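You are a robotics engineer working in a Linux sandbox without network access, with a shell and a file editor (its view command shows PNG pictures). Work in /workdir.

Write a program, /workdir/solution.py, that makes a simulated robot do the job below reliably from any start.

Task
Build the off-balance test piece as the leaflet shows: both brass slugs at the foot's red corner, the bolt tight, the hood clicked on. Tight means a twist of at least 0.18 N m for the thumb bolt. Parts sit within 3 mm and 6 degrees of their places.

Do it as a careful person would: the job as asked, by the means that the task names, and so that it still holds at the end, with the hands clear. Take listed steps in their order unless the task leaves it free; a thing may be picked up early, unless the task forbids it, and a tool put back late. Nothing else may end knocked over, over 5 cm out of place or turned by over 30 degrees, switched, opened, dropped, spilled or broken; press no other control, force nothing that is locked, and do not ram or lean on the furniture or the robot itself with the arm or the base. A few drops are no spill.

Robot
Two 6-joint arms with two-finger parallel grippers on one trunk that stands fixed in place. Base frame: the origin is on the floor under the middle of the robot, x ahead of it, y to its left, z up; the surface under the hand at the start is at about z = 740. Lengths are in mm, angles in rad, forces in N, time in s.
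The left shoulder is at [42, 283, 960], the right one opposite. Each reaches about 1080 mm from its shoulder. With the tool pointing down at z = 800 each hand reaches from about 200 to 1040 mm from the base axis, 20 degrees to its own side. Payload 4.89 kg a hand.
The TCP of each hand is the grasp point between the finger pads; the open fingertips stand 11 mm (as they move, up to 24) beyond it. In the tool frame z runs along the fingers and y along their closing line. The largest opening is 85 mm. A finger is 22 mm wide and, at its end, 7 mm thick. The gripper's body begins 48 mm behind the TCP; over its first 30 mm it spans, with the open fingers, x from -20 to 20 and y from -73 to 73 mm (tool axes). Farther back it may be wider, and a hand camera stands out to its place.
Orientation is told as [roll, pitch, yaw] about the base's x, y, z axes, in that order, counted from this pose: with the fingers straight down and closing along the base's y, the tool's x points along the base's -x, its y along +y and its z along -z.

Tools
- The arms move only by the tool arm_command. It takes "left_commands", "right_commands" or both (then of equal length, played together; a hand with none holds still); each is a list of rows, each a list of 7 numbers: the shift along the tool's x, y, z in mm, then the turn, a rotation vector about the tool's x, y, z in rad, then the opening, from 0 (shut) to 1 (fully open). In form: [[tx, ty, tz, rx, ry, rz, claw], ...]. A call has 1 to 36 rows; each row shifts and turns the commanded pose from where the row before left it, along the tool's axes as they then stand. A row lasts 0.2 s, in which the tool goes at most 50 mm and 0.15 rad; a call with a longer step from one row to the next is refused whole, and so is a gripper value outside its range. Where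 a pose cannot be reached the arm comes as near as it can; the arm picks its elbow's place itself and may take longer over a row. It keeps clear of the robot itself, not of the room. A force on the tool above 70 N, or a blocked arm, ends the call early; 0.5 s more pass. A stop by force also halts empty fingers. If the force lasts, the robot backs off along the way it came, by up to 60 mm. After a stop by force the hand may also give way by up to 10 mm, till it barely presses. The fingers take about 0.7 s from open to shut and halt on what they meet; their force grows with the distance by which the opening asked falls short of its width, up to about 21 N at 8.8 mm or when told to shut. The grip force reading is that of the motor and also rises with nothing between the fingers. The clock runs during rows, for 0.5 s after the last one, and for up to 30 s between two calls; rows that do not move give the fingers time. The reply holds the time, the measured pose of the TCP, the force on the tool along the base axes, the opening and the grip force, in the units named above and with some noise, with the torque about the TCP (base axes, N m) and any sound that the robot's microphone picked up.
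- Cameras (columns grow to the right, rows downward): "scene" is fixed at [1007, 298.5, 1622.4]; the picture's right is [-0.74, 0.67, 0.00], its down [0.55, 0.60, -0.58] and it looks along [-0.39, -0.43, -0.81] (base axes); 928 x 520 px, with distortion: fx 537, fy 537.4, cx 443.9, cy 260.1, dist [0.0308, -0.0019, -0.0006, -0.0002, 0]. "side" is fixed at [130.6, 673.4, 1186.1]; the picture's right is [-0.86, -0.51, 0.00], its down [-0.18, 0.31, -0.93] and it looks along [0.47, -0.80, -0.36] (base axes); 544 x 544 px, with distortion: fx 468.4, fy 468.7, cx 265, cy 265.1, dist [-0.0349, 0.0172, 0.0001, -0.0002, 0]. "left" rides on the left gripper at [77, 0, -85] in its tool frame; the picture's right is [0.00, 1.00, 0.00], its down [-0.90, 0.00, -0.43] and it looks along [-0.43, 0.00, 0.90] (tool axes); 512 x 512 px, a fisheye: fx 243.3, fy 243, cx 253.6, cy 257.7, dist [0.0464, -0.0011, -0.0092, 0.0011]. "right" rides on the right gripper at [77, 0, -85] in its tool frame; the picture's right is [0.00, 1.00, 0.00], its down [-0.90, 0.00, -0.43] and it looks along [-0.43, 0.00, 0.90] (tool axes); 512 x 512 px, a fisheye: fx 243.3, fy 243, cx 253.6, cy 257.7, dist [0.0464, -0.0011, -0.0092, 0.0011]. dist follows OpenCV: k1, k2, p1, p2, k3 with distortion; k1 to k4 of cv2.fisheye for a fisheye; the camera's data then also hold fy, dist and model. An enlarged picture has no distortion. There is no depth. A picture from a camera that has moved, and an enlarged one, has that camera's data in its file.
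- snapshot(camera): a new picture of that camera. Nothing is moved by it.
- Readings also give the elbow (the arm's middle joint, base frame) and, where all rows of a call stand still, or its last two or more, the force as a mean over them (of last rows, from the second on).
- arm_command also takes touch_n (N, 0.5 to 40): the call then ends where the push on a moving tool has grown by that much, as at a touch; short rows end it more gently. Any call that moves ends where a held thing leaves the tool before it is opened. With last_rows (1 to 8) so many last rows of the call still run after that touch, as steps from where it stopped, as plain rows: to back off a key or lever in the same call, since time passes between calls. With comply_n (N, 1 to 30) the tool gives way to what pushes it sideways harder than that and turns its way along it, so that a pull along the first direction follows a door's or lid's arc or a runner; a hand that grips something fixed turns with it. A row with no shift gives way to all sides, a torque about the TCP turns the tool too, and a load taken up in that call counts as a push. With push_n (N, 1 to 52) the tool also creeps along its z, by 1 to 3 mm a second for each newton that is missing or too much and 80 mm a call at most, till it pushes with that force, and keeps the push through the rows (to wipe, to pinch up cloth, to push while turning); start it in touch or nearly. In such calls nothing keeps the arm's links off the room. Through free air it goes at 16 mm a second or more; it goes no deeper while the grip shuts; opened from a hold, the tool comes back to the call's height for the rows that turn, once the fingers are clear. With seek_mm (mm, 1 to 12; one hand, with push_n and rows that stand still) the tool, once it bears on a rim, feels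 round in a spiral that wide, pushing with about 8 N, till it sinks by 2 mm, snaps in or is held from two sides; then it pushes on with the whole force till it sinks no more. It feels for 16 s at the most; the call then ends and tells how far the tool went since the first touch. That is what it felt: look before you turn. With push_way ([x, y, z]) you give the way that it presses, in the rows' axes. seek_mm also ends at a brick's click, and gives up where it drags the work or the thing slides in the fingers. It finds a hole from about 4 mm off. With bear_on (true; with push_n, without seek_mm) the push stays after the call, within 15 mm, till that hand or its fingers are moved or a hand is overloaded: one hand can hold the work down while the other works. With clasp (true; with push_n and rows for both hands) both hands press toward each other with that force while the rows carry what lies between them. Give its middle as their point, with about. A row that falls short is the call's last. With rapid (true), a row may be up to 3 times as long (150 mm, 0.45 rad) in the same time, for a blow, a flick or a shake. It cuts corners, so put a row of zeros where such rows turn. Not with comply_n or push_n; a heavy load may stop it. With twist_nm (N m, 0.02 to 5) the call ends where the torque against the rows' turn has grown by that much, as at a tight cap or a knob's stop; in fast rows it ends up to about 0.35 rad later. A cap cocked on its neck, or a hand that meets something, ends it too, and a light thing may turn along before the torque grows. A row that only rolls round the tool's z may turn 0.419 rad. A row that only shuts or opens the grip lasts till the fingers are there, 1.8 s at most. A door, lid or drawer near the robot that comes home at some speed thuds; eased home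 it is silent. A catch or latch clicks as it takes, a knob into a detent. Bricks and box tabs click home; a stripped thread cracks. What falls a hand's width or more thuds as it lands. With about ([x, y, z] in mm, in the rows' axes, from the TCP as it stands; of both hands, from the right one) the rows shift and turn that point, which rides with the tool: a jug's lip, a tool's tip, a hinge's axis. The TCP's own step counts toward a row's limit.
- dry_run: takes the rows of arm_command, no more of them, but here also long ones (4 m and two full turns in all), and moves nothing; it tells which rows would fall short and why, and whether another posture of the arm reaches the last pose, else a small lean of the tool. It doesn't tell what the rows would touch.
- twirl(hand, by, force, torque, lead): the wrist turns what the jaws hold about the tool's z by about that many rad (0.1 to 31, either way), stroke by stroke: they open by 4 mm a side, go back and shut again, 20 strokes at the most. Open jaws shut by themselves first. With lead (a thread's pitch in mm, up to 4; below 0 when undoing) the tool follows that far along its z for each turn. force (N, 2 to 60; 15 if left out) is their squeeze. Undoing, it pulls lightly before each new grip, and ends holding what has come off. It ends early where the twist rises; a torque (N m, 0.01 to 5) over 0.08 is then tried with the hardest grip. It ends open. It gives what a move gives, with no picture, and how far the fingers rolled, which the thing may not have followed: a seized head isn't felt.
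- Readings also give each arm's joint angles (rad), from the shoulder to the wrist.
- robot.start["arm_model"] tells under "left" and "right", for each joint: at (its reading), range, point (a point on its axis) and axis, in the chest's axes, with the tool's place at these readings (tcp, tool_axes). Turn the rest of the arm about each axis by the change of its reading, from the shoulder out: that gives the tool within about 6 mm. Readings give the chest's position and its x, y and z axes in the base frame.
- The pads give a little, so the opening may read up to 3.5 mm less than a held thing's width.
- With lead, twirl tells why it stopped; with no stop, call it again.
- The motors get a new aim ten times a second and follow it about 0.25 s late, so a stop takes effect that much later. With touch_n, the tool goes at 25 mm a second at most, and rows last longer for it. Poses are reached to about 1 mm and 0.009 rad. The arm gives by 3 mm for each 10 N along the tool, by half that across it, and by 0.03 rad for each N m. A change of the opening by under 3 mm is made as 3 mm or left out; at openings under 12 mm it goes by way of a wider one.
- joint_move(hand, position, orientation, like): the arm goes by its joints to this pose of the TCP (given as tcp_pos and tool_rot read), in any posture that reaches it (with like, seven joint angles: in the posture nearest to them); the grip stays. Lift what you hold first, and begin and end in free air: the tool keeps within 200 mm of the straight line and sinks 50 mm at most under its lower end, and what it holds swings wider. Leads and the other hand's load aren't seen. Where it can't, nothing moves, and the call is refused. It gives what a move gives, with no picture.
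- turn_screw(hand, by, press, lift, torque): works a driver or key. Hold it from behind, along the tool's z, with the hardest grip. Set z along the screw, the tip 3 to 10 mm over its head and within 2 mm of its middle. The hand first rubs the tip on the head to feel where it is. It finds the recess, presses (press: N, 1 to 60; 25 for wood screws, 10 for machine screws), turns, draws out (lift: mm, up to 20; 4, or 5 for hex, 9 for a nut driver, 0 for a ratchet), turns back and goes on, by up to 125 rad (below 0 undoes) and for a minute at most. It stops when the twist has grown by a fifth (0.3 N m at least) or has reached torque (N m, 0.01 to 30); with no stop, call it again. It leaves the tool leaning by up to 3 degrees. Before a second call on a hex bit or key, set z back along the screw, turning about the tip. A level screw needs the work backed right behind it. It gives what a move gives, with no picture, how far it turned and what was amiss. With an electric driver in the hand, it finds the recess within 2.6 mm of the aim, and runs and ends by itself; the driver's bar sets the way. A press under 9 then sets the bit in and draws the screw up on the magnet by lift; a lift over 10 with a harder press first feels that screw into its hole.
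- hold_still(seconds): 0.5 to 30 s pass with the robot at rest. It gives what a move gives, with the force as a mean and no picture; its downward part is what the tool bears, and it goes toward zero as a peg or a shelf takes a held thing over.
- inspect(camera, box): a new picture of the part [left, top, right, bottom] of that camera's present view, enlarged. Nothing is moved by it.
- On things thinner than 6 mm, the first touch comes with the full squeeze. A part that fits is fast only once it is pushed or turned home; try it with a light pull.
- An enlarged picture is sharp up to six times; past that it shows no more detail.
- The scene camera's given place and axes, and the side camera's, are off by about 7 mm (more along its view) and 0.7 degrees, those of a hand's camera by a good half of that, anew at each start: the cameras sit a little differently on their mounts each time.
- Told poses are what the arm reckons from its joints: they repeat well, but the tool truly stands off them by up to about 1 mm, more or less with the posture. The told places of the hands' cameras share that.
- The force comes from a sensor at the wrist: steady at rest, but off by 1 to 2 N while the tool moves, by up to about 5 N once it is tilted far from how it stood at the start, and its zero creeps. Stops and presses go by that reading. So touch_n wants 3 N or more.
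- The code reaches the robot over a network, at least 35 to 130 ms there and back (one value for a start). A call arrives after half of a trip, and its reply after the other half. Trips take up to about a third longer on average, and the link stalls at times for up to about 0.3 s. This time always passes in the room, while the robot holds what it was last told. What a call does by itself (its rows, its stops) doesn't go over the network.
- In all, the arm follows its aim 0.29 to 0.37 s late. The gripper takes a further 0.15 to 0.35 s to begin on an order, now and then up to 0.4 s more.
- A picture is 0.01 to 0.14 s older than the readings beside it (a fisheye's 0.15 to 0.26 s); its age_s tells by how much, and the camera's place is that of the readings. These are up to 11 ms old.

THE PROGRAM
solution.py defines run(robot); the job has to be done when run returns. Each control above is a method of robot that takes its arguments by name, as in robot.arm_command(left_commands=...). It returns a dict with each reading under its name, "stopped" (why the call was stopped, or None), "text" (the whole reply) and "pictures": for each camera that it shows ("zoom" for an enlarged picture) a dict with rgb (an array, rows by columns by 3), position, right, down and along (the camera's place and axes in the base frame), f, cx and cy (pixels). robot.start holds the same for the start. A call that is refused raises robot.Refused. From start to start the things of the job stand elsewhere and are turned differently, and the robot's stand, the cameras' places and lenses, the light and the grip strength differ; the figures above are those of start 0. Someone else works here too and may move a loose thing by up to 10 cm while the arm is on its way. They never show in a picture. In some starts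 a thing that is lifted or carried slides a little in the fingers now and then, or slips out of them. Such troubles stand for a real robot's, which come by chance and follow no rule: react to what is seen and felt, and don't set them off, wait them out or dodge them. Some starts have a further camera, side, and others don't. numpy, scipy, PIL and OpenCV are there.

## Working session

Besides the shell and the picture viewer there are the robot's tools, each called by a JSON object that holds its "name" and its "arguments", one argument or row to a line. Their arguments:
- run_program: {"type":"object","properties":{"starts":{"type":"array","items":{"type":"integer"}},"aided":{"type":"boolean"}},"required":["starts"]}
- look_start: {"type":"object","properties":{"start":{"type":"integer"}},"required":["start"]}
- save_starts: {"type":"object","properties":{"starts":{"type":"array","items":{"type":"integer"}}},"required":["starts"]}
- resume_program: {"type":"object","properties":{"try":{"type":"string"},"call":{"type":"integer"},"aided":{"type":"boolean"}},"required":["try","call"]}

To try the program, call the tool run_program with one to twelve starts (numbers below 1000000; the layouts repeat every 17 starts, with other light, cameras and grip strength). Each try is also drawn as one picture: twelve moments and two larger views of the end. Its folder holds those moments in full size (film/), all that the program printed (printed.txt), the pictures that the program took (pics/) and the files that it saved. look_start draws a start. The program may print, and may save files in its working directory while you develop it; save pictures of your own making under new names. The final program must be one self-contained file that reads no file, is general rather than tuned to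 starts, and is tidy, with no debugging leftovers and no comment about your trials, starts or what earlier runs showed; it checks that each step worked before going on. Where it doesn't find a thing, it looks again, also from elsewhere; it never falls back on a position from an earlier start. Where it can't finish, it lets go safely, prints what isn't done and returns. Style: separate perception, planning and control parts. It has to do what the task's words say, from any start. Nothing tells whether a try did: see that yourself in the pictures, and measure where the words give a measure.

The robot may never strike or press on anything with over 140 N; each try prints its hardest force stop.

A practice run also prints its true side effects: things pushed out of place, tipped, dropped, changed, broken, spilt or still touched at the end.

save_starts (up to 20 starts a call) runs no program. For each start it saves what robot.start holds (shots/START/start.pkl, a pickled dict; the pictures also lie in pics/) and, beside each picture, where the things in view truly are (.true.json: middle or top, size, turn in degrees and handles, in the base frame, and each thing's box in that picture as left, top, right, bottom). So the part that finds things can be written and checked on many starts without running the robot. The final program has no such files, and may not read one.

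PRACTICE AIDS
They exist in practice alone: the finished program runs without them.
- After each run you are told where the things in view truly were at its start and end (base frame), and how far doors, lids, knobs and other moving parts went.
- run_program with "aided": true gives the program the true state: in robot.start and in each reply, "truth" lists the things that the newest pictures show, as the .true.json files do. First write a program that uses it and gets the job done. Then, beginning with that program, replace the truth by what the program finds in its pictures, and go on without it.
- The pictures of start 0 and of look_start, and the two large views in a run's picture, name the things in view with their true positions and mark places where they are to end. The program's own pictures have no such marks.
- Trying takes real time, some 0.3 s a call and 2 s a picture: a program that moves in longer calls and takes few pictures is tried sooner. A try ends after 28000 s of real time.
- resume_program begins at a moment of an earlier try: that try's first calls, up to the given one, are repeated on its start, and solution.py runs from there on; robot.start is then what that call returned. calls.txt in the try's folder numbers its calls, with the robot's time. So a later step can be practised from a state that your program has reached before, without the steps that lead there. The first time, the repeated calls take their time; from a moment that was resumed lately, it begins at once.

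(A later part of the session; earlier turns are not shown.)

```bash
cd /workdir && cat src/40_planning* src/50_control*
```

```text
# ======================================================================================================================
# Planning
# ======================================================================================================================

STEEPEST = 62 * DEG     # the tool never leans farther than this
PAD_REACH = 4.0         # how far the fingertips go past the point that they hold
PLAY = 13.0             # how much wider than a part the fingers open
STAND_OFF = 45.0        # how far over its grasp the hand looks at a part
REGRASP = 10.0          # the cost of putting a part down and taking it again


class Arm:
    """The kinematics of one arm, which keeps the posture that it starts in."""

    def __init__(self, side, start):
        model = start['arm_model'][side]
        chest, self.tool = pose(start['chest position']), pose(model['tcp'])
        chest[:3, :3], self.tool[:3, :3] = np.transpose(start['chest axes']), np.transpose(model['tool_axes'])
        used = np.ptp(model['range'], axis=1) > 0
        self.home, self.ranges, points, axes = (np.array(model[key])[used] for key in ('at', 'range', 'point', 'axis'))
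        self.tool, self.points = chest @ self.tool, apply(chest, points)
        self.axes = axes @ chest[:3, :3].T / norm(axes, axis=1)[:, None]
        self.sense = -np.sign(self.axes[-1] @ self.tool[:3, 2])
        self.side, self.outward = side, np.sign(self.points[0, 1])

    def forward(self, angles):
        """For sets of the first five angles: the tool's poses, and the joints' points and axes."""
        turns, shifts = np.tile(np.eye(3), (len(angles), 1, 1)), np.zeros((len(angles), 3))
        points, axes = [], []
        for point, axis, change in zip(self.points, self.axes, (angles - self.home[:5]).T):
            points.append(turns @ point + shifts)
            axes.append(turns @ axis)
            turns = turns @ Rotation.from_rotvec(change[:, None] * axis).as_matrix()
            shifts = points[-1] - turns @ point
        tools = np.tile(np.eye(4), (len(angles), 1, 1))
        tools[:, :3] = turns @ self.tool[:3]
        tools[:, :3, 3] += shifts
        return tools, np.stack(points + [turns @ self.points[5] + shifts], 1), np.stack(axes, 1)

    def solve(self, goals):
        """For poses of the tool: the strain of reaching them (infinite if out of reach), the last joint's angle
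        counted as a turn about the upward direction, and the points of the wrist's joints."""
        angles = np.tile(self.home[:5], (len(goals), 1))
        for _ in range(14):
            tools, points, axes = self.forward(angles)
            miss = np.c_[(goals - tools)[:, :3, 3], 300 * (goals - tools)[:, :3, 2]]
            rates = np.dstack([np.cross(axes, tools[:, None, :3, 3] - points[:, :5]),
                               300 * np.cross(axes, tools[:, None, :3, 2])])
            step = np.linalg.solve(rates @ rates.transpose(0, 2, 1) + 30 * np.eye(5), rates @ miss[..., None])[..., 0]
            angles += step / np.maximum(1, abs(step).max(1, keepdims=True) / 0.35)
            angles = angles.clip(self.ranges[:5, 0] + 0.2, self.ranges[:5, 1] - 0.2)
        along_x, along_y = np.einsum('nij,ni->jn', tools[:, :3, :2], goals[:, :3, 0])
        twist = wrap(self.sense * self.home[5] - np.arctan2(along_y, along_x))
        inward = -self.outward * goals[:, 1, 3]
        strain = (3 * np.maximum(0, 0.9 - angles[:, 2]) + 2 * np.maximum(0, abs(twist) - 2.3) + 0.05 * twist ** 2
                  + np.maximum(0, inward + 100) / 400)
        reached = (norm(miss, axis=1) < 1) & (abs(twist) < self.ranges[5, 1] - 0.2) & (inward < 330)
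        return np.where(reached, strain, np.inf), twist, points[:, 3:]


def raised(frames, height):
    return shift(z=height) @ frames


def withdrawn(tool, distance):
    """The tool moved upward within the plane of its pads, so that they slide clear of what is between them."""
    way = np.array(UP) - tool[2, 1] * tool[:3, 1]
    return pose(distance * way / norm(way)) @ tool


def clearance(frames, points, relief):
    """For each pose, how far the lowest of its points stays above a relief."""
    gaps = []
    for first in range(0, len(frames), 400):
        some = np.float32(frames[first:first + 400])
        placed = points @ some[:, :3, :3].transpose(0, 2, 1) + some[:, None, :3, 3]
        gaps.append((placed[..., 2] - relief.under(placed)).min(1))
    return np.concatenate(gaps)


class Space:
    """The room that a skyline leaves for hand and wrist."""

    def __init__(self, skyline):
        self.tight, self.near, self.roomy, self.wide = (skyline.grown(margin) for margin in (0, 4, 12, 60))

    def cost(self, arm, tools, width=FULLY_OPEN):
        """How awkward it is to come down to each pose and to open or shut there; infinite if it cannot be done."""
        costs = 6 * (tilt_of(tools) / STEEPEST) ** 2
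        costs[(costs > 6) | (abs(tools[:, 2, 1]) > 0.3)] = np.inf
        openings = (width, min(width + PLAY, FULLY_OPEN))
        points = np.unique(np.vstack([hand_points(round(opening)) for opening in openings]), axis=0)
        for relief, penalty in ((self.tight, np.inf), (self.near, 2), (self.roomy, 0.4)):
            if len(left := np.flatnonzero(np.isfinite(costs))):
                costs[left] += np.where(clearance(tools[left], points, relief) < 0.5, penalty, 0)
        for height in (0, 110):
            if len(left := np.flatnonzero(np.isfinite(costs))):
                strain, _, wrist = arm.solve(raised(tools[left], height))
                costs[left] += np.where((wrist[..., 2] - self.wide.under(wrist)).min(1) > 70, strain / 2, np.inf)
        return costs


@dataclass(eq=False)
class Grasp:
    tool: np.ndarray        # the tool's pose in the part's frame
    width: float
    cost: float = 0.0       # 0 for the grasps that are sure enough to build a part in with


def pinch(point, turn, width, aside=0.0):
    """The tool's pose that holds a point between the ends of its pads."""
    return shift(*point) @ turn @ POINTING_DOWN @ shift(aside, 0, PAD_REACH - finger_length(width))


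def grasps(shape):
    """The grasps across a part's sides, across its corners and over its ends, up to turns about its axis.

    A round part is only sure to be placed well if the camera sees it from the side."""
    found = []
    for pitch, aside in grid(np.arange(-180, 180, 15), (0, -7, 7)):
        sure = -60 <= pitch <= -45 if shape is BOLT else -30 <= pitch <= (30 if shape.folds else 0)
        cost = 1.5 * bool(aside) + 0.5 * (not sure)
        for rank, (z, width) in enumerate(shape.holds):
            found.append(Grasp(pinch((0, 0, z), lean(pitch * DEG), width, aside), width, cost + rank))
            if shape.folds:
                turn, width = spin(30 * DEG) @ lean(pitch * DEG), width / np.cos(30 * DEG)
                found.append(Grasp(pinch((0, 0, z), turn, width, aside), width, cost + 2))
        if shape.height < 40 and pitch % 90 == 0:
            turn = spin(pitch * DEG) @ lean(np.pi / 2) @ spin(np.pi / 2)
            found.append(Grasp(pinch(shape.middle, turn, shape.height, aside), shape.height, cost + 4))
    return found


def equivalents(shape, placed):
    """The poses that describe a part equally well; a round one gets its y level."""
    if shape.folds == 0 and abs(placed[2, 2]) < 0.99:
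        placed = placed @ spin(np.arctan2(placed[2, 1], placed[2, 0]))
    return [placed] + [placed @ shape.flip] * shape.reversible


@dataclass(eq=False)
class Transfer:
    """One pick and place: the part's pose before and after, and how it is held."""
    arm: Arm
    start: np.ndarray
    goal: np.ndarray
    grasp: Grasp
    final: bool


class Planner:
    """Finds the best way to bring a thing to its target, or else to a better place and attitude on the table."""

    def __init__(self, bench, thing, tools):
        """`tools` tells for each arm where its tool is now."""
        self.bench, self.thing, self.shape, self.tools = bench, thing, thing.shape, tools
        self.space = Space(bench.skyline(without=thing))
        self.spins = np.array([spin(a) for a in np.arange(0, 360, 60 if self.shape.folds else 15) * DEG])

    def costs(self, arm, frames, options):
        """The cost of each grasp (rows) on a part in each of some poses (columns)."""
        costs = np.full((len(options), len(frames)), np.inf)
        for width in {grasp.width for grasp in options}:
            rows = [k for k, grasp in enumerate(options) if grasp.width == width]
            tools = np.concatenate([frames @ options[k].tool for k in rows])
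            costs[rows] = self.space.cost(arm, tools, width).reshape(len(rows), -1)
        return costs

    def picks(self, options):
        """Each way to pick the thing up: the arm, the thing's pose, the grasps, and their cost at each spin."""
        for arm, now in self.tools.items():
            for start in equivalents(self.shape, self.thing.pose):
                costs = self.costs(arm, start @ self.spins, options)
                for row, grasp in zip(costs, options):
                    tools = start @ self.spins @ grasp.tool
                    turn = norm(tools[:, :3, :3] - now[:3, :3], axis=(1, 2))
                    way = norm(raised(tools, STAND_OFF)[:, :3, 3] - now[:3, 3], axis=1)
                    row += grasp.cost + 0.1 * turn ** 0.5 + 0.4 * (way > 150) + 4 * ((way > 10) | (turn > 0.2))
                usable = np.flatnonzero(np.isfinite(costs).any(1))
                if len(usable):
                    yield arm, start, [options[k] for k in usable], costs[usable]

    def cheapest(self, options, goals, extra, paired, final):
        """`paired` tells which spins of the grasp go with which goals; `extra` is what each goal costs as such."""
        transfer, least = None, np.inf
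        for arm, start, usable, picking in self.picks(options):
            putting = self.costs(arm, goals, usable) + extra
            costs = picking[:, :, None] + putting[:, None] + np.where(paired, 0, np.inf)
            row, turn, goal = np.unravel_index(costs.argmin(), costs.shape)
            if costs.min() < least:
                grasp = Grasp(self.spins[turn] @ usable[row].tool, usable[row].width)
                transfer, least = Transfer(arm, start, goals[goal] @ inv(self.spins[turn]), grasp, final), costs.min()
        return transfer

    def to_target(self, target):
        steps = np.arange(len(self.spins))
        paired = (steps[:, None] - steps) % (6 // self.shape.folds if self.shape.folds else 1) == 0
        options = [grasp for grasp in grasps(self.shape) if grasp.cost == 0]
        return self.cheapest(options, target @ self.spins, 0, paired, True)

    def free_places(self, count):
        """Places on the bare table, within easy reach, that are roomy and not far from the thing."""
        bare = widened(widened(self.bench.bare, 6), -6) & (self.space.tight.heights == TABLE)
        room = Relief(cv2.distanceTransform(np.uint8(bare), cv2.DIST_L2, 5) * Relief.CELL)
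        places = grid(np.arange(440, 800, 10), np.arange(-450, 451, 10))
        places = places[room.under(places) > self.shape.size + 15]
        costs = (norm(places - self.thing.middle[:2], axis=1) / 250
                 + np.maximum(0, self.shape.size + 70 - room.under(places)) / 12)
        places, chosen = places[np.argsort(costs)], []
        while len(places) and len(chosen) < count:
            chosen.append(places[0])
            places = places[norm(places - places[0], axis=1) > 100]
        return chosen

    def rests(self, place):
        """The poses in which the thing can be left on a place."""
        for tilt in BOLT.tilts if self.shape is BOLT else (0, 90) if self.shape.reversible else (0, 90, 180):
            turn = lean(tilt * DEG) @ spin(30 * DEG if self.shape.folds else 0)
            lowest = apply(turn, self.shape.corners)[:, 2].min()
            level = shift(*-apply(turn, self.shape.middle)[:2], TABLE - lowest) @ turn
            for heading in range(0, 60 if tilt in (0, 180) else 360, 30):
                yield shift(*place) @ spin(heading * DEG) @ level

    def to_table(self, target):
        """The first transfer of the cheapest way that leads to the target by regrasps on the table."""
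        rests = [(rank, rest) for rank, place in enumerate(self.free_places(3)) for rest in self.rests(place)]
        if not rests:
            return None
        sixths = self.spins[::len(self.spins) // 6]
        frames = np.array([np.concatenate([same @ sixths for same in equivalents(self.shape, rest)])
                           for _, rest in rests])
        goals, detour = frames.reshape(-1, 4, 4), np.array([REGRASP + 0.7 * rank for rank, _ in rests])
        options = grasps(self.shape)
        own = np.tile([grasp.cost for grasp in options], len(self.tools))
        holding = np.vstack([self.costs(arm, goals, options) for arm in self.tools])
        holding = holding.reshape(len(own), len(rests), -1).min(2)
        ending = np.vstack([self.costs(arm, target @ self.spins, options) for arm in self.tools]).min(1)
        ending[own > 0] = np.inf
        to_go = np.full(len(rests), np.inf)
        for _ in range(3):
            putting = np.minimum(ending, (holding + to_go).min(1))
            to_go = detour + (holding + (own + putting)[:, None]).min(0)
        return self.cheapest(options, goals, np.repeat(to_go, frames.shape[1]), True, False)


def swing_and_yaw(tool):
    """A tool's orientation as a lean, given as a rotation vector, that follows a turn about the upward direction."""
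    axis = np.cross(DOWN, tool[:3, 2])
    swing = axis / np.sinc(tilt_of(tool) / np.pi)
    return swing, turn_of(pose(turn=-swing) @ tool @ POINTING_DOWN)[2]


def route(start, goal, wrist_turn, points, ceiling, pace):
    """Poses, about a row apart, between two poses, raised so that the tool's points stay over a relief.

    Of the two ways round, it takes the one that is nearer to the turn that the wrist has to make."""
    (swing_a, yaw_a), (swing_b, yaw_b) = swing_and_yaw(start), swing_and_yaw(goal)
    turn = wrist_turn + wrap(yaw_b - yaw_a - wrist_turn)
    count = 2 + int(max(norm((goal - start)[:3, 3]) / pace, np.hypot(turn, norm(swing_b - swing_a)) / 0.135))
    poses = np.array([pose(start[:3, 3] + t * (goal - start)[:3, 3], swing_a + t * (swing_b - swing_a))
                      @ spin(yaw_a + t * turn) @ POINTING_DOWN for t in np.linspace(0, 1, count)])
    heights = maximum_filter1d(poses[:, 2, 3] - clearance(poses, points, ceiling), 5)
    heights = np.minimum(np.maximum.accumulate(heights), np.maximum.accumulate(heights[::-1])[::-1])
    poses[:, 2, 3] = np.maximum(poses[:, 2, 3], heights)
    return list(poses)


def viewpoint(point, yaw, pitch, distance):
    """The tool's pose that puts a point straight ahead of its camera."""
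    turn = spin(yaw * DEG) @ lean(pitch * DEG) @ POINTING_DOWN
    return moved_to(turn, point - apply(turn @ CAMERA, (0, 0, distance)))


# ======================================================================================================================
# Control
# ======================================================================================================================

FISHEYE_FOCAL, PICTURE_SIZE = 245.0, 512
FREE_PACE, LADEN_PACE, FEELING_PACE = 45.0, 30.0, 2.5      # mm a row
TORQUES = (0.29, 0.26, 0.23)        # N m, all well over the 0.18 that the bolt needs; a weak grip slips at the first


class Mishap(Exception):
    """A step went wrong in a way that another try may mend."""


class Lost(Mishap):
    """A part is not in the fingers, or not where it was thought to be."""


class Hand:
    """One arm with its gripper and camera."""

    def __init__(self, robot, side):
        self.robot, self.side = robot, side
        self.arm, self.mount = Arm(side, robot.start), Mount()
        self.reply, self.opening = robot.start, FULLY_OPEN
        self.load = self.grasp = None
        self.snapped = False    # whether the load has been heard to snap in

    def reading(self, name):
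        return np.array(self.reply[f'{self.side}_{name}'])

    @property
    def pose(self):
        turn = Rotation.from_euler('xyz', self.reading('tool_rot')).as_rotvec()
        return pose(self.reading('tcp_pos') + self.mount.offset, turn) @ POINTING_DOWN

    @property
    def width(self):
        return float(self.reading('grip_width'))

    @property
    def load_pose(self):
        return self.pose @ inv(self.grasp.tool)

    @property
    def points(self):
        """Points of the hand and of what it holds, in the tool's frame."""
        points = hand_points(round(self.width))
        if self.load:
            corners = self.load.shape.corners
            points = np.vstack([points, np.float32(apply(inv(self.grasp.tool), np.vstack([corners, corners.mean(0)])))])
        return points

    def run(self, rows, **options):
        """Plays rows of shift and turn. Returns why they were stopped, or None."""
        rows = [[*map(float, row), self.opening / FULLY_OPEN] for row in rows]
        for first in range(0, len(rows), 36):
            self.reply = self.robot.arm_command(**{f'{self.side}_commands': rows[first:first + 36]}, **options)
            self.snapped |= 'snap' in str(self.reply.get('heard'))
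            if self.load and (abs(self.width - self.grasp.width) > 4 or 'left the tool' in str(self.reply['stopped'])):
                name, self.load = self.load.shape.name, None
                raise Lost(f'the {name} is not in the fingers')
            if self.reply['stopped']:
                return self.reply['stopped']
        return None

    def rows_through(self, poses, pace):
        """Rows that lead through the poses; a pose that is given twice makes a row that stands still."""
        rows, here = [], self.pose
        for there in poses:
            way, turn = (inv(here) @ there)[:3, 3], turn_of(inv(here) @ there)
            count = int(max(norm(way) / pace, norm(turn) / 0.145)) + 1
            rows += [np.r_[way @ pose(turn=turn * k / count)[:3, :3], turn] / count for k in range(count)]
            here = there
        return rows

    def go(self, *poses, pace=FREE_PACE):
        """Moves through free air and comes to rest."""
        goal = poses[-1]
        for way in (poses, [goal]):
            stopped = self.run(self.rows_through([*way, goal, goal], pace))
            if stopped:
                break
            if norm((self.pose - goal)[:3, 3]) < 6 and norm(turn_of(inv(self.pose) @ goal)) < 0.06:
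                return
        raise Mishap(f'the {self.side} hand did not get to its place ({stopped or "out of reach"})')

    def travel(self, goal, ceiling):
        """Goes up, across and down to a pose, keeping over a relief."""
        wrist_turn = self.arm.solve(goal[None])[1][0] - self.arm.sense * self.reading('joint angles')[-1]
        pace = LADEN_PACE if self.load else FREE_PACE
        poses = route(self.pose, goal, wrist_turn, self.points, ceiling, pace)
        self.go(poses[0], *poses, poses[-1], goal, pace=pace + 3)

    def feel(self, *poses, force=6, pace=FEELING_PACE, **options):
        """Moves through poses until the hand meets a force."""
        self.run(self.rows_through(poses, pace), touch_n=force, **options)

    def press(self, force, rows=3, **options):
        """Presses straight down."""
        self.run(np.zeros((rows, 6)), push_n=force, push_way=(-self.pose[2, :3]).tolist(), **options)

    def click_down(self, unladen):
        """Pushes the load down firmly. Returns whether it was heard to snap in, or else holds against a light pull.

        `unladen` is the upward force that the wrist reads in free air."""
        self.feel(raised(self.pose, -18), force=25, pace=1.5)
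        if self.snapped:
            return True
        self.go(raised(self.pose, 4))
        pull = unladen - self.reading('ft_force')[2]
        self.feel(raised(self.pose, -8))
        return pull > 2.2

    def set_fingers(self, opening):
        self.opening = min(opening, FULLY_OPEN)
        self.run(np.zeros((1, 6)))

    def take(self, thing, grasp):
        self.load, self.grasp, self.snapped = thing, grasp, False
        self.set_fingers(0)

    def let_go(self):
        self.load = None
        self.set_fingers(self.grasp.width + PLAY)

    def look(self, point, radius):
        """An enlarged picture of what lies within a radius of a point."""
        x, y, z = apply(inv(self.pose @ CAMERA @ self.mount.seat), point)
        off_axis, distance = np.hypot(x, y) + 1e-6, norm((x, y, z))
        middle = PICTURE_SIZE / 2 + FISHEYE_FOCAL * np.arctan2(off_axis, z) * np.array([x, y]) / off_axis
        half = np.clip(FISHEYE_FOCAL * np.arctan2(radius, distance), 43, 140)
        middle = middle.clip(half + 60, PICTURE_SIZE - half - 60)
        reply = self.robot.inspect(camera=self.side, box=[int(edge) for edge in np.r_[middle - half, middle + half]])
        return View(reply['pictures']['zoom'], self.mount, self.width, z)

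    def twirl(self):
        """Turns what is between the fingers clockwise for some turns. Returns whether it came to a stop."""
        self.reply = self.robot.twirl(hand=self.side, by=16, force=15, torque=TORQUES[0], lead=1.0)
        self.opening = self.width
        return bool(self.reply['stopped'])

    def twist(self, torque):
        """Turns what is between the fingers a little clockwise. Returns whether it met that torque."""
        self.set_fingers(0)
        self.run(np.zeros((2, 6)))
        return 'torque' in str(self.run([(0, 0, 0, 0, 0, 0.02)] * 25, twist_nm=torque))
```

```bash
cd /workdir && cat src/60_job* src/90_debug*; cat exp/fault2.py
```

```text
# ======================================================================================================================
# The job
# ======================================================================================================================

RED_POCKET, SECOND_POCKET, THIRD_POCKET = POCKETS
STEPS = (       # what goes in, and where its frame then is in the foot's frame
    ('first aluminium slug in the foot', ALUMINIUM, (*SECOND_POCKET, 14)),
    ('second aluminium slug in the foot', ALUMINIUM, (*THIRD_POCKET, 14)),
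    ('brass slug in the foot', BRASS, (*RED_POCKET, 14)),
    ('carrier', CARRIER, (0, 0, 32)),
    ('first green slug in the carrier', PLASTIC, (*SECOND_POCKET, 50.6)),
    ('second green slug in the carrier', PLASTIC, (*THIRD_POCKET, 50.6)),
    ('brass slug in the carrier', BRASS, (*RED_POCKET, 50.6)),
    ('keeper', KEEPER, (0, 0, 68.6)),
    ('sleeve', SLEEVE, (0, 0, 12)),
    ('end plate', END_PLATE, (0, 0, 88.4)),
    ('bolt in its hole', BOLT, (0, 0, 31)),
    ('bolt tight', None, (0, 0, 26.2)),
    ('hood clicked on', HOOD, (0, 0, 102.5)))
STATIONS = ((470, 390), (630, 520), (790, 390), (630, 260), (790, 130), (630, 0), (470, 130))
CALIBRATING_VIEWS = ((0, 12, 300), (75, 0, 205), (0, -22, 240), (-75, 0, 205))      # yaw, pitch, distance
PECKS = np.vstack([(0, 0), circle(1.7, 6)])


class GaveUp(Exception):
    """The job cannot be finished."""


class Job:
    def __init__(self, robot):
        self.hands = [Hand(robot, side) for side in ('left', 'right')]
        self.bench = Bench()
        self.stack = []         # the foot and what has been built on it
        self.fallen = set()     # the kinds of part that may lie in odd ways
        self.last_seen = None   # where a part was lost
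        self.searches = 0       # how many there have been since a part was last taken
        self.done = 0

    # Getting about

    def park(self, hand):
        berth = shift(450, 550 * hand.arm.outward, 1050) @ POINTING_DOWN
        if norm((hand.pose - berth)[:3, 3]) > 20:
            hand.travel(berth, self.bench.ceiling(hand.load))

    def bring(self, hand, goal):
        """Brings a hand to a pose, with the other one out of its way."""
        self.park(self.hands[hand is self.hands[0]])
        hand.travel(goal, self.bench.ceiling(hand.load))

    def look_from(self, hand, point, radius, viewpoints):
        """Pictures of a point from those of the viewpoints that the hand can take up."""
        tools = np.array([viewpoint(point, *where) for where in viewpoints])
        costs, views = Space(self.bench.skyline()).cost(hand.arm, tools), []
        for tool in tools[np.isfinite(costs)]:
            with suppress(Mishap):
                self.bring(hand, tool)
                views.append(hand.look(point, radius))
        return views

    def hand_for(self, point):
        """The hand on that point's side, or the one that is already there."""
        return min(self.hands, key=lambda hand: abs(0.3 * hand.pose[1, 3] + 200 * hand.arm.outward - point[1]))

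    # Finding things

    def survey(self, aside=0):
        """Pictures of the whole table from above."""
        views = []
        for hand in self.hands:
            hand.set_fingers(FULLY_OPEN)
            for x, y in STATIONS:
                y = (y + aside) * hand.arm.outward
                self.bring(hand, shift(x - aside, y, 1050) @ POINTING_DOWN)
                views.append(hand.look((x - aside + 24, y, TABLE), 235))
        return views

    def look_round(self, point, first_yaw=-120):
        """Pictures of the table round a point, from three sides."""
        hand, middle = self.hand_for(point), (np.clip(point[0], 450, 780), point[1], TABLE)
        hand.set_fingers(FULLY_OPEN)
        return self.look_from(hand, middle, 190, [(first_yaw + k * 120, 0, 350) for k in range(3)])

    def find_foot(self):
        """Finds the foot, calibrates both cameras on it and then takes stock of the bench."""
        places = grid(np.arange(300, 1000, 3.0), np.arange(-600, 600, 3.0))
        for aside in (0, 60):
            views = self.survey(aside)
            rating, foot = best(spot_foot(view, places) for view in views)
            if rating < 0.45:
                continue
            middle = apply(foot, (0, 0, 24))
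            close = [view for hand in self.hands[::-1] for view in self.look_from(hand, middle, 52, CALIBRATING_VIEWS)]
            sightings = sightings_of(foot, views + close)
            if all(sum(view.mount is hand.mount for view, _ in sightings) >= 3 for hand in self.hands):
                break
        else:
            raise GaveUp('the foot is not to be seen')
        foot = calibrate(foot, sightings)
        for view in views + close:
            view.mask_fingers()
        turns = np.array([foot @ spin(k * 60 * DEG) for k in range(6)])
        foot = turns[score(FOOT, turns, close).argmax()]
        nests = [placed for _, placed in search(NEST, views, patch(foot[:3, 3], 1), (0,), Relief())]
        self.stack = [Thing(FOOT, foot, loose=False)]
        self.bench.things = [Thing(NEST, (nests + [raised(foot, -6)])[0], loose=False)] + self.stack
        self.bench.take_stock(views)

    def write_off(self, thing, last_seen):
        """Takes a part off the map, so that it will be hunted for."""
        self.bench.disprove(thing)
        self.last_seen = last_seen

    def hunt(self, shape):
        """Looks farther and farther afield until no part of this kind is missing."""
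        foot = self.stack[0].middle
        ways = [self.survey, lambda: self.look_round(foot, -100), lambda: self.survey(60)]
        if self.last_seen is not None:
            ways.insert(0, lambda: self.look_round(self.last_seen))
        for _ in ways:
            if not self.bench.missing(shape):
                break
            self.bench.take_stock(ways[self.searches % len(ways)](), self.fallen)
            self.searches += 1
            self.fallen.add(shape)
        if not self.bench.loose(shape):
            raise GaveUp(f'the {shape.name} is not to be found')

    def sits_at(self, thing, target, views):
        """Whether the pictures show a part at its target."""
        others = self.bench.solids(thing)
        placed = fit(thing.shape, target, views, others, SEATED, reaches=(2.5, 2) + CLOSE)
        top = (0, 0, thing.shape.height)
        return close_score(thing.shape, placed, views, others) > 0.3 and norm(apply(placed - target, top)) < 2.5

    def confirm(self, hand, thing, target):
        """Looks whether a part that the hand has just left sits at its target, if need be from other sides too."""
        middle = apply(target, thing.shape.middle)
        return (self.sits_at(thing, target, [hand.look(middle, thing.shape.size + 15)])
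                or self.sits_at(thing, target, self.look_from(hand, middle, thing.shape.size + 25,
                                                              [(yaw, -10, 270) for yaw in (-110, 0, 110)])))

    # Moving parts

    def plan(self, things, target):
        """The first of the things that can be brought to the target, or else to a better place, and how."""
        planners = [Planner(self.bench, thing, {hand.arm: hand.pose for hand in self.hands}) for thing in things]
        for way in (Planner.to_target, Planner.to_table):
            for planner in planners:
                if transfer := way(planner, target):
                    return planner.thing, transfer
        self.write_off(things[0], things[0].middle)
        raise Mishap(f'there is no way to take hold of the {things[0].shape.name}')

    def look_closely(self, hand, thing, views):
        """Measures a loose thing from just above it, and adds that picture to the views."""
        shape = thing.shape
        views.append(hand.look(thing.middle, shape.size + 25))
        rating, placed = pinpoint(shape, thing.pose, views, self.bench.solids(thing))
        if rating < (0.35 if shape.folds else 0.27):        # round parts show fewer clear edges
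            self.write_off(thing, thing.middle)
            raise Mishap(f'the {shape.name} is not where it was')
        thing.pose = placed

    def reach_for(self, shape, target):
        """Brings a hand over a part of this kind, and plans the transfer on what it sees from there."""
        (thing, transfer), views = self.plan(self.bench.loose(shape), target), []
        for _ in range(4):
            hand = next(hand for hand in self.hands if hand.arm is transfer.arm)
            hand.opening = min(transfer.grasp.width + PLAY, FULLY_OPEN)
            self.bring(hand, withdrawn(transfer.start @ transfer.grasp.tool, STAND_OFF))
            self.look_closely(hand, thing, views)
            width, (thing, transfer) = transfer.grasp.width, self.plan([thing], target)
            change = inv(hand.pose) @ withdrawn(transfer.start @ transfer.grasp.tool, STAND_OFF)
            if (transfer.arm is hand.arm and transfer.grasp.width == width
                    and norm(change[:3, 3]) < 12 and norm(turn_of(change)) < 0.3):
                return hand, thing, transfer
        raise Mishap(f'the {shape.name} looks different each time')

    def pick(self, hand, thing, transfer):
        tool = transfer.start @ transfer.grasp.tool
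        hand.feel(withdrawn(tool, STAND_OFF - 5), tool, tool, force=5, pace=5)
        if norm((hand.pose - tool)[:3, 3]) > 2.5:
            raise Lost(f'the fingers met something over the {thing.shape.name}')
        hand.take(thing, Grasp(inv(transfer.start) @ hand.pose, transfer.grasp.width))
        self.searches = 0

    def hover(self, hand, goal, on_stack):
        """Holds the load over its goal and measures how it is held. Returns the goal as it is seen from there."""
        thing, shape = hand.load, hand.load.shape
        gap = clearance(goal[None], np.float32(shape.corners), self.bench.skyline(thing).grown(20))[0]
        self.bring(hand, raised(goal, 15 - gap) @ hand.grasp.tool)
        ends = np.array([apply(hand.load_pose, (0, 0, z)) for z in (0, shape.height)])
        view = hand.look(ends.mean(0) - (0, 0, 15), shape.size + 30)
        hand.grasp.tool = inv(measure_grasp(shape, hand.pose, hand.grasp, view)) @ hand.pose
        if not on_stack:
            return goal
        base = next(part for part in self.stack[::-1] if part.shape.folds)
        others = [solid.placed(hand.load_pose) for solid in shape.solids]
        others += [solid for part in self.stack if part is not base for solid in part.solids]
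        seen = fit(base.shape, base.pose, [view], others, (2, 2, 0.05, 0.001, 0.001, 0.3), reaches=(2, 1.5) + CLOSE)
        if shape is SLEEVE:     # it has to pass both the foot and the keeper, which may sit a little twisted
            seen = seen @ spin(-turn_of(inv(base.pose) @ seen)[2] / 2)
        return seen @ inv(base.pose) @ goal

    def lower(self, hand, goal, on_stack):
        """Feels the load down to its goal. Returns whether it got there."""
        def short():
            return (hand.load_pose - goal)[2, 3]

        shape, height, unladen = hand.load.shape, short(), hand.reading('ft_force')[2]
        for offset in PECKS if on_stack and shape is BOLT else PECKS[:1]:
            aim = shift(*offset) @ goal @ hand.grasp.tool
            if offset.any():
                hand.go(raised(hand.pose, height - short()))
            hand.go(raised(aim, height))
            hand.feel(raised(aim, -3), force=4 if shape is BOLT else 6)
            if short() < 70:
                break
            height = short() + 3
        if not on_stack:
            return short() < 6
        slack = 3.3 if shape in (END_PLATE, HOOD) else 5        # about half of the shortest way that parts can jam by
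        if 2 < short() < (70 if shape is BOLT else np.inf):
            hand.press(8, comply_n=2)
            hand.feel(raised(hand.pose, -3 - short()), comply_n=3)
        if short() > slack and shape is not BOLT and not hand.snapped:
            hand.press(8, seek_mm=3)
            hand.feel(raised(hand.pose, -3 - short()), comply_n=3)
        if shape is HOOD and (short() < slack or hand.snapped):
            return hand.click_down(unladen)
        return short() < slack

    def put(self, hand, goal, on_stack):
        """Puts the load down at its goal and draws back. Returns whether it could."""
        for _ in range(3):
            if self.lower(hand, self.hover(hand, goal, on_stack), on_stack):
                hand.let_go()
                hand.go(withdrawn(hand.pose, STAND_OFF))
                return True
        return False

    def attempt(self, shape, target):
        """Moves a part of this kind once. Returns the part if it then sits at the target."""
        self.hunt(shape)
        hand, thing, transfer = self.reach_for(shape, target)
        try:
            self.pick(hand, thing, transfer)
            if not self.put(hand, transfer.goal, transfer.final):
                raise Mishap(f'the {shape.name} does not go into its place')
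            if not transfer.final:
                thing.pose = transfer.goal
                return None
        except Mishap as mishap:
            print(mishap)
            if self.unload(hand, transfer.start):
                return None
        last_seen = hand.pose[:3, 3]
        over_target = norm((last_seen - target[:3, 3])[:2]) < 60
        if transfer.final and over_target and self.confirm(hand, thing, transfer.goal):
            thing.pose, thing.loose = transfer.goal, False
            return thing
        self.fallen.add(shape)
        self.write_off(thing, last_seen)
        return None

    def unload(self, hand, place):
        """Empties a hand and lifts it clear. Returns whether it had a load and put that in the place."""
        with suppress(Mishap):
            if hand.load and self.put(hand, place, False):
                return True
        with suppress(Mishap):
            if hand.load:
                hand.feel(raised(hand.pose, -150), pace=5)
            hand.load = None
            hand.set_fingers(max(hand.width, hand.grasp.width if hand.grasp else 0) + PLAY)
            hand.go(withdrawn(hand.pose, STAND_OFF))
        return False

    def build_in(self, shape, target):
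        for _ in range(16):
            try:
                if thing := self.attempt(shape, target):
                    return self.stack.append(thing)
            except Mishap as mishap:
                print(mishap)
        raise GaveUp(f'the {shape.name} could not be put in')

    def tighten(self, target):
        """Screws the bolt down by its head, measures how tight it is and looks whether it is down."""
        def straddle():
            hand.set_fingers(width + PLAY)
            hand.feel(tool, pace=5)
            return hand

        bolt, hand, width = self.stack[-1], self.hand_for(target[:3, 3]), BOLT.holds[0][1]
        tool = pinch(apply(target, (0, 0, 94)), pose(), width)
        for _ in range(3):
            self.bring(hand, raised(tool, STAND_OFF))
            tight = (any(straddle().twirl() for _ in range(4))
                     and any(straddle().twist(torque) for torque in TORQUES))
            hand.set_fingers(width + PLAY)
            hand.go(raised(hand.pose, STAND_OFF))
            if tight and self.confirm(hand, bolt, target):
                bolt.pose = target
                return
        raise GaveUp('the bolt does not come tight')

    def build(self):
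        self.find_foot()
        for _, shape, place in STEPS:
            target = self.stack[0].pose @ shift(*place)
            if shape:
                self.build_in(shape, target)
            else:
                self.tighten(target)
            self.done += 1

    def stand_clear(self):
        for hand in self.hands:
            with suppress(Mishap):
                if hand.load:
                    self.unload(hand, hand.load.pose)
                self.park(hand)


def run(robot):
    job = Job(robot)
    try:
        job.build()
    except (GaveUp, Mishap, robot.Refused) as reason:
        print(f'Stopped: {reason}.')
    job.stand_clear()
    left = [name for name, _, _ in STEPS[job.done:]]
    print(f'Not done: {", ".join(left)}.' if left else 'The test piece is built.')


# ---- debug hooks (never part of the final program)
import pickle, time, traceback
np.set_printoptions(precision=1, suppress=True, linewidth=200)
LOG, SHOTS, STATE = open('log.txt', 'w'), [], {'t': 0, 'tag': '', 'truth': []}
_print = print
def tilt_up(frame): return np.arccos(np.clip(frame[2, 2], -1, 1))
def note(*a):
    _print('%6.1f' % STATE['t'], *a, file=LOG, flush=True)
def print(*a):
    _print('%.0f' % STATE['t'], *a); note('!!', *a)
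def delta(a, b):
    return np.r_[(b - a)[:3, 3], turn_of(b @ inv(a)) / DEG]
def hook(owner, name, after=None, before=None):
    inner = owner[name] if isinstance(owner, dict) else getattr(owner, name)
    def outer(*a, **k):
        c = before(*a, **k) if before else None
        r = inner(*a, **k)
        if after: after(r, c, *a, **k)
        return r
    owner.__setitem__(name, outer) if isinstance(owner, dict) else setattr(owner, name, outer)
class Spy:
    def __init__(s, r): s.r, s.start, s.Refused = r, r.start, r.Refused
    def __getattr__(s, n):
        def f(**k):
            r = getattr(s.r, n)(**k); STATE['t'] = r.get('t', STATE['t']); STATE['reply'] = r
            if r.get('truth'): STATE['truth'] = r['truth']
            if n != 'inspect':
                h = k.get('hand') or ('left' if 'left_commands' in k else 'right')
                o = {a: b for a, b in k.items() if not a.endswith('commands') and a != 'push_way'}
                extra = [l for l in r['text'].split('\n') if not l.startswith(('t:', 'left_', 'right_', 'chest', 'stopped', 'left joints', 'right joints'))]
                note('   ', h[0], len(k.get(h + '_commands', ())), o or '', np.array(r[h + '_tcp_pos']), 'F', r[h + '_ft_force'], 'Tz', r[h + '_ft_torque'][2], 'w', r[h + '_grip_width'], (r['stopped'] or '').replace('the force on the tool changed by as much as was asked', 'TOUCH').replace('stopped in row', 'row').replace('hand): ', '').split('; the commanded')[0][:110], extra or '')
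            return r
        return f
def _look(v, c, hand, point, radius):
    p = dict(STATE['reply']['pictures']['zoom']); p['rgb'] = cv2.imencode('.png', p['rgb'])[1]
    p.update(t=STATE['t'], tag=STATE['tag'], hand=hand.side, w=hand.width, depth=v.focal / v.scale, seat=hand.mount.seat, offset=hand.mount.offset, tool=hand.pose,
             truth=STATE['reply'].get('truth'), things=[(t.shape.name, t.pose, t.loose) for t in STATE['job'].bench.things], load=hand.load and (hand.load.shape.name, hand.grasp.tool, hand.grasp.width))
    SHOTS.append(p); note('  shot', len(SHOTS) - 1, STATE['tag'])
hook(Hand, 'look', _look)
def tagger(name):
    hook(Job, name, before=lambda *a, **k: STATE.update(tag=name))
for n in ('survey', 'look_round', 'look_closely', 'hover', 'confirm'): tagger(n)
hook(Job, '__init__', lambda r, c, job, robot: STATE.update(job=job))
def _stock(r, c, b, *a, **k):
    note('STOCK', 'missing', [s.name for s in PARTS if b.missing(s)], *['%s%s%.0f' % (t.shape.name[:3], t.middle.round().astype(int), tilt_up(t.pose) / DEG) for t in b.things[::-1] if t.loose])
hook(Bench, 'take_stock', _stock)
hook(Job, 'find_foot', lambda r, c, j: note('FOOT', delta(pose(), j.stack[0].pose), *[np.r_[delta(pose(), h.mount.seat), h.mount.offset] for h in j.hands]))
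hook(Job, 'build_in', before=lambda j, s, t: note('==== STEP', s.name))
def _plan(r, c, *a):
    t, m = r; A, B = m.start @ m.grasp.tool, m.goal @ m.grasp.tool
    note('PLAN', t.shape.name, t.middle, m.arm.side, 'final' if m.final else 'table %s' % m.goal[:3, 3], 'w', m.grasp.width, 'tilts %.0f %.0f' % (180 - tilt_up(A) / DEG, 180 - tilt_up(B) / DEG), 'q7', m.arm.solve(np.array([A, B]))[1] / DEG)
hook(Job, 'plan', _plan)
hook(globals(), 'pinpoint', lambda r, c, sh, g, v, o: note('REFINE', sh.name, '%.2f' % r[0], delta(g, r[1]), 'tilt %.1f' % (tilt_up(r[1]) / DEG)))
hook(globals(), 'measure_grasp', lambda r, c, sh, tool, g, v, *a: note('INHAND', sh.name, delta(inv(g.tool), inv(tool) @ r), 'edges %.2f' % v.rate(sh, r[None], None, ())[0][0, 0]))
hook(Job, 'hover', lambda r, c, j, h, g, s: note('GOAL', delta(g, r)))
hook(Job, 'lower', lambda r, c, j, h, g, s: note('LOWER', r, delta(g, h.load_pose)))
def _sits(r, c, j, t, g, V):
    o = j.bench.solids(t); p = fit(t.shape, g, V, o, SEATED, reaches=(2.5, 2) + CLOSE)
    note('SITS', r, t.shape.name, '%.2f' % close_score(t.shape, p, V, o), (rate(t.shape, p[None], V, others=o)[:, 0] * 100).round(), delta(g, p))
hook(Job, 'sits_at', _sits)
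hook(Hand, 'twist', lambda r, c, h, t: note('TWIST', t, r, 'grip', h.reading('gripper_force')))
import os, re
RNG = np.random.default_rng(int(os.getpid()))
FAULT = {'offset': 0, 'drops': [], 'armed': False, 'seen': set()}
_hover, _travel, _rows = Job.hover, Hand.travel, Hand.run
def hover(job, hand, goal, on_stack):
    r = _hover(job, hand, goal, on_stack)
    if FAULT['offset'] and on_stack and hand.load not in FAULT['seen']:
        FAULT['seen'].add(hand.load); d = circle(FAULT['offset'], 1, RNG.uniform(0, 7))[0]; y = RNG.choice([-1, 1]) * FAULT['offset'] * 1.2
        note('INJECT', d, y); r = shift(*d) @ r @ spin(y * DEG)
    return r
def travel(hand, goal, ceiling):
    FAULT['armed'] = bool(hand.load) and hand.load.shape.name[:3] in FAULT['drops'] and norm((goal - hand.pose)[:2, 3]) > 40
    _travel(hand, goal, ceiling)
def rows(hand, rows, **k):
    if FAULT['armed']:
        FAULT['armed'] = False; name = hand.load.shape.name; FAULT['drops'].remove(name[:3])
        rows = list(rows)[:32]; n = int(RNG.integers(2, max(3, len(rows) - 4))); note('INJECT drop at row', n, 'of', len(rows))
        hand.reply = hand.robot.arm_command(**{hand.side + '_commands': [[*map(float, r), 0 if i < n else min(1, (hand.grasp.width + 3) / 85)] for i, r in enumerate(rows[:n + 4])]})
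        hand.load = None; hand.set_fingers(0)
        raise Lost('injected drop of the ' + name)
    return _rows(hand, rows, **k)
Job.hover, Hand.travel, Hand.run = hover, travel, rows
def truth_of(name):
    return [(t['centre'], t['yaw'], t['tilt']) for t in STATE['truth'] if name.split()[0] in t['name'] and name.split()[-1] in t['name']]
hook(Job, 'look_closely', lambda r, c, j, h, t, v: STATE['truth'] and note('TRUE', t.middle, truth_of(t.shape.name)))
START = int((re.findall(r'start(\d+)', os.getcwd()) or [-1])[-1])
_run = run
def run(robot):
    try: _run(Spy(robot))
    except Exception: _print(traceback.format_exc()); note(traceback.format_exc())
    finally: pickle.dump(SHOTS, open('shots.pkl', 'wb'))
CASES = {72: ['alu', 'alu'], 73: ['alu', 'bra', 'alu'], 74: ['alu', 'gre', 'bol'], 75: ['alu', 'alu', 'alu'], 76: ['alu', 'bra', 'bra'], 77: ['alu', 'alu', 'bol'],
         78: ['alu', 'gre', 'gre'], 79: ['alu', 'alu'], 80: ['alu', 'bol', 'bol'], 81: ['alu', 'alu', 'sle'], 82: ['alu', 'alu', 'bra'], 83: ['alu', 'alu', 'kee']}
FAULT.update(drops=CASES.get(START, ['alu', 'alu']))
note('FAULT', START, FAULT)
```

```bash
cd /workdir && cat t/common.py t/sub.py t/l1.py t/l3.py; ls t runs; cat t/l0.py t/l2.py 2>/dev/null
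```

```text
import sys,pickle,glob,time; sys.path[:0]=['/workdir','/workdir/t']
from lib import *
import lib
from mont import mont
np.set_printoptions(precision=2,suppress=True,linewidth=170)
KIND={'brass slug':BRASS,'aluminium slug':ALUMINIUM,'green plastic slug':PLASTIC,'slug carrier':CARRIER,'slug keeper':KEEPER,'six-sided sleeve':SLEEVE,'end plate':END_PLATE,'thumb bolt':BOLT,'marker hood':HOOD,'test piece foot':FOOT}
def tpose(t):
    sh=KIND[t['name']]
    R=spin(t['yaw']*DEG)@lean(t['tilt']*DEG)
    if sh is BOLT: R=spin((t['yaw']+180)*DEG)@lean((83.5 if t['tilt']==83 else t['tilt'])*DEG)
    T=shift(*t['centre'])@R@shift(z=-sh.height/2)
    if t['tilt']==0 and abs(T[2,3]-740)<1.1: T[2,3]=740
    return sh,T
def truths(S):
    T={}
    for s in [S[0].get('start',{})]+S:
        for t in s.get('truth') or []:
            if t['name'] in KIND: T[(t['name'],tuple(t['centre']))]=tpose(t)
    return list(T.values())
def load(d):
    S=pickle.load(open(d+'/shots.pkl','rb')); M={'left':Mount(),'right':Mount()}
    V=[]
    for s in S:
        v=View(s,M[s['hand']],s['w'],420 if s['tag']=='survey' else norm(s['P']-s['position'])); v.tag=s['tag'];v.hand=s['hand'];v.rgb=s['rgb']; V.append(v)
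    return S,M,V
def draw(view,items,k=2,crop=None):
    im=cv2.resize(np.uint8(view.sharp if not hasattr(view,'rgb') else view.rgb)[...,::-1],None,fx=k,fy=k,interpolation=cv2.INTER_CUBIC)
    for sh,T in items:
        (l,),(eye,)=view.in_camera(sh,T[None]); e=sh.edges; s=eye-e[:,:3]
        e=e[(np.maximum((e[:,6:9]*s).sum(1),(e[:,9:]*s).sum(1))>0)&view.unhidden(sh,l,e[:,:3],())]
        P=apply(l,e[:,:3]); U=view.focal*P[:,:2]/P[:,2:]+view.centre
        for u in U[(abs(U)<2000).all(1)]: cv2.circle(im,tuple(int(round(v)) for v in (u+.5)*k-.5),1 if k>1 and view.focal>600 else 0,(255,0,255),-1)
    if crop is not None:
        u=view.project(crop[0][None])[:,0]*k; im=cv2.getRectSubPix(im,(crop[1]*k,)*2,tuple(map(float,u)))
    return im
RUNS=sorted(glob.glob('/workdir/runs/00[89]_start*'))
def loadcal(d):
    S,M,V=load(d); c,f=pickle.load(open('/workdir/t/cal.pkl','rb'))[d]
    for k in M: M[k].seat,M[k].offset=c[k]
    for v in V: v.mask_fingers()
    return S,M,V,f
SH={s.name:s for s in PARTS+(NEST,RACK,STAND,FOOT)}
def shots(run): return pickle.load(open('/workdir/runs/%s/shots.pkl'%run,'rb'))
def viewof(s):
    p=dict(s); p['rgb']=cv2.imdecode(s['rgb'],1); v=View(p,Mount(s['seat'],s['offset']),s['w'],s['depth']); v.rgb=p['rgb']; return v
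def heldpose(s): return s['tool']@inv(s['load'][1])
def label(im,t):
    cv2.putText(im,t,(5,22),0,.7,(0,255,255),2); return im
def tilt_of(frame): return np.arccos(np.clip(frame[2, 2], -1, 1))
def sub(f,a,b):
    f={'M':'src/20_models.py','P':'src/30_perception.py','L':'src/40_planning.py','C':'src/50_control.py','J':'src/60_job.py','D':'src/90_debug.py','G':'src/10_geometry.py'}.get(f,f)
    s=open(f).read(); assert s.count(a)==1,(f,a,s.count(a)); open(f,'w').write(s.replace(a,b))
from common import *
run=sys.argv[1]; S=shots(run); ims=[]
for i in map(int,sys.argv[2:]):
    s=S[i]; v=viewof(s); sh=SH[s['load'][0]]; g=Grasp(s['load'][1],s['load'][2]); p=measure_grasp(sh,s['tool'],g,v)
    print(i,p[:3,3],tilt_of(p)/DEG,[t['centre'] for t in s['truth'] if t['name']=='thumb bolt'],apply(p,sh.middle),[(t['yaw'],t['tilt']) for t in s['truth'] if t['name']=='thumb bolt'])
    im=cv2.resize(v.rgb[...,::-1],None,fx=1.6,fy=1.6,interpolation=cv2.INTER_CUBIC)
    P,_=v.visible_edges(sh,p,())
    for u in v.focal*P[:,:2]/P[:,2:]+v.centre: cv2.circle(im,tuple(int(round(x)) for x in (u+.5)*1.6-.5),1,(255,0,255),-1)
    ims.append(im)
cv2.imwrite('pics/m.png',np.hstack(ims))
from common import *
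B=pickle.load(open('t/bolts.pkl','rb'))
def part(rows): return Shape('x',rows,BOLT.skin,BOLT.solids,0,BOLT.clue)
E=BOLT.edges; fl=abs(E[:,5])>.9
groups={'tip':E[E[:,2]<.5],'thr':E[fl&(E[:,2]<12)],'shank':E[fl&(E[:,2]>12)&(E[:,2]<83)],'headfl':E[fl&(E[:,2]>83)],'rings':E[~fl&(E[:,2]>80)]}
print({k:len(g) for k,g in groups.items()})
for s in B:
    if s['run']=='80' and s['first']:
        v=viewof(s); g=Grasp(s['load'][1],s['load'][2]); p=measure_grasp(BOLT,s['tool'],g,v); n=heldpose(s)
        fr=s['tool']@shift(z=finger_length(26)-6); q=fit(BOLT,n,[v],(),(0.8,.3,1.5,.01,.01,.01),fr,(2.5,)+CLOSE)
        for name,x in (('nominal',n),('fit nominal',q),('measured',p)): print(s['i'],name,(inv(n)@x)[:3,3],{k:round(float(v.rate(part(r),x[None])[0][0,0]),2) for k,r in groups.items()},v.rate(BOLT,x[None],150)[0][0,0])
prof=[]
for s in B[::3]:
    if tilt_of(heldpose(s))>.1 or s['run']=='80': continue
    v=viewof(s); p=measure_grasp(BOLT,s['tool'],Grasp(s['load'][1],s['load'][2]),v)
    ring=part(np.float32(lathe([(3,-1),(3,0),(2.9,1)])))
    prof.append(v.rate(ring,np.array([p@shift(z=z) for z in np.arange(-2,16,.5)]))[0][0])
print(np.c_[np.arange(-2,16,.5),np.mean(prof,0)].T)
runs:
002_start15
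003_start0
004_start0
005_start0
006_start0
007_start0
008_start18
008_start19
008_start20
008_start23
008_start29
008_start31
009_start21
009_start22
009_start24
009_start25
009_start26
009_start27
009_start28
009_start30
009_start32
009_start33
009_start34
009_start46
010_start0
010_start20
010_start29
011_start35
011_start36
011_start37
011_start38
011_start40
011_start63
012_start40
013_start40
014_start34
014_start39
014_start41
014_start42
014_start43
014_start44
014_start45
014_start47
014_start48
014_start49
014_start50
014_start52
015_start49
015_start51
015_start53
015_start54
015_start55
015_start56
015_start57
015_start58
015_start59
015_start60
015_start61
015_start62
016_start64
016_start65
016_start66
016_start67
016_start68
016_start69
016_start70
016_start71
017_start72
017_start73
017_start74
017_start75
017_start76
017_start77
017_start78
017_start79
017_start80
017_start81
017_start82
017_start83

t:
a1.py
a2.py
a3.py
a3a.out
a3a.txt
a3b.out
a3b.txt
a4.py
bench18.pkl
bench19.pkl
bench20.pkl
bench21.pkl
bench22.pkl
bench23.pkl
bench24.pkl
bench25.pkl
bench26.pkl
bench27.pkl
bench28.pkl
bench29.pkl
bench30.pkl
bench31.pkl
bench32.pkl
bench33.pkl
bench34.pkl
bench46.pkl
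bolts.pkl
cal.pkl
common.py
f1.py
f2.py
f3.py
f4.py
f5.py
f6.py
fallen.pkl
feat.pkl
g1.py
g2.py
h1.py
h2.py
h3.py
h4.py
k0.py
k1.py
k10.py
k11.py
k2.out
k2.py
k3.py
k4.py
k5.py
k6.py
k7.py
k8.py
k9.py
l1.py
l2.py
l3.py
lg.sh
m1.py
o1.txt
o2.txt
p1.py
p2.py
p3.out
p3.py
s1.py
s2.py
sub.py
things18.pkl
things19.pkl
things20.pkl
things21.pkl
things22.pkl
things23.pkl
things24.pkl
things25.pkl
things26.pkl
things27.pkl
things28.pkl
things29.pkl
things30.pkl
things31.pkl
things32.pkl
things33.pkl
things34.pkl
things46.pkl
from common import *
B=[]
for d in sorted(glob.glob('/workdir/runs/01[3457]_start*')):
    if not glob.glob(d+'/shots.pkl'): continue
    S=shots(d.split('/')[-1])
    for i,s in enumerate(S):
        if s['tag']=='hover' and s['load'] and s['load'][0]=='bolt':
            first=S[i-1]['tag']!='hover'
            t=[t for t in s['truth'] or [] if t['name']=='thumb bolt']
            B.append(dict(s,run=d[-2:],i=i,first=first,bolt=t[0] if t else None,truth=None))
pickle.dump(B,open('t/bolts.pkl','wb')); ims=[]
print(len(B),sum(b['first'] for b in B))
for s in B:
    if not s['first'] or tilt_of(heldpose(s))>.1: continue
    v=viewof(s); u=v.project(heldpose(s)[None,:3,3])[:,0]+(0,10)
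    ims.append(label(cv2.resize(cv2.getRectSubPix(v.rgb[...,::-1].copy(),(44,64),tuple(map(float,u))),None,fx=3.6,fy=3.6,interpolation=cv2.INTER_CUBIC),s['run']))
ims=ims[:40]; ims+=[ims[0]*0]*(-len(ims)%10)
cv2.imwrite('pics/m.png',np.vstack([np.hstack(ims[k:k+10]) for k in range(0,len(ims),10)]))
```

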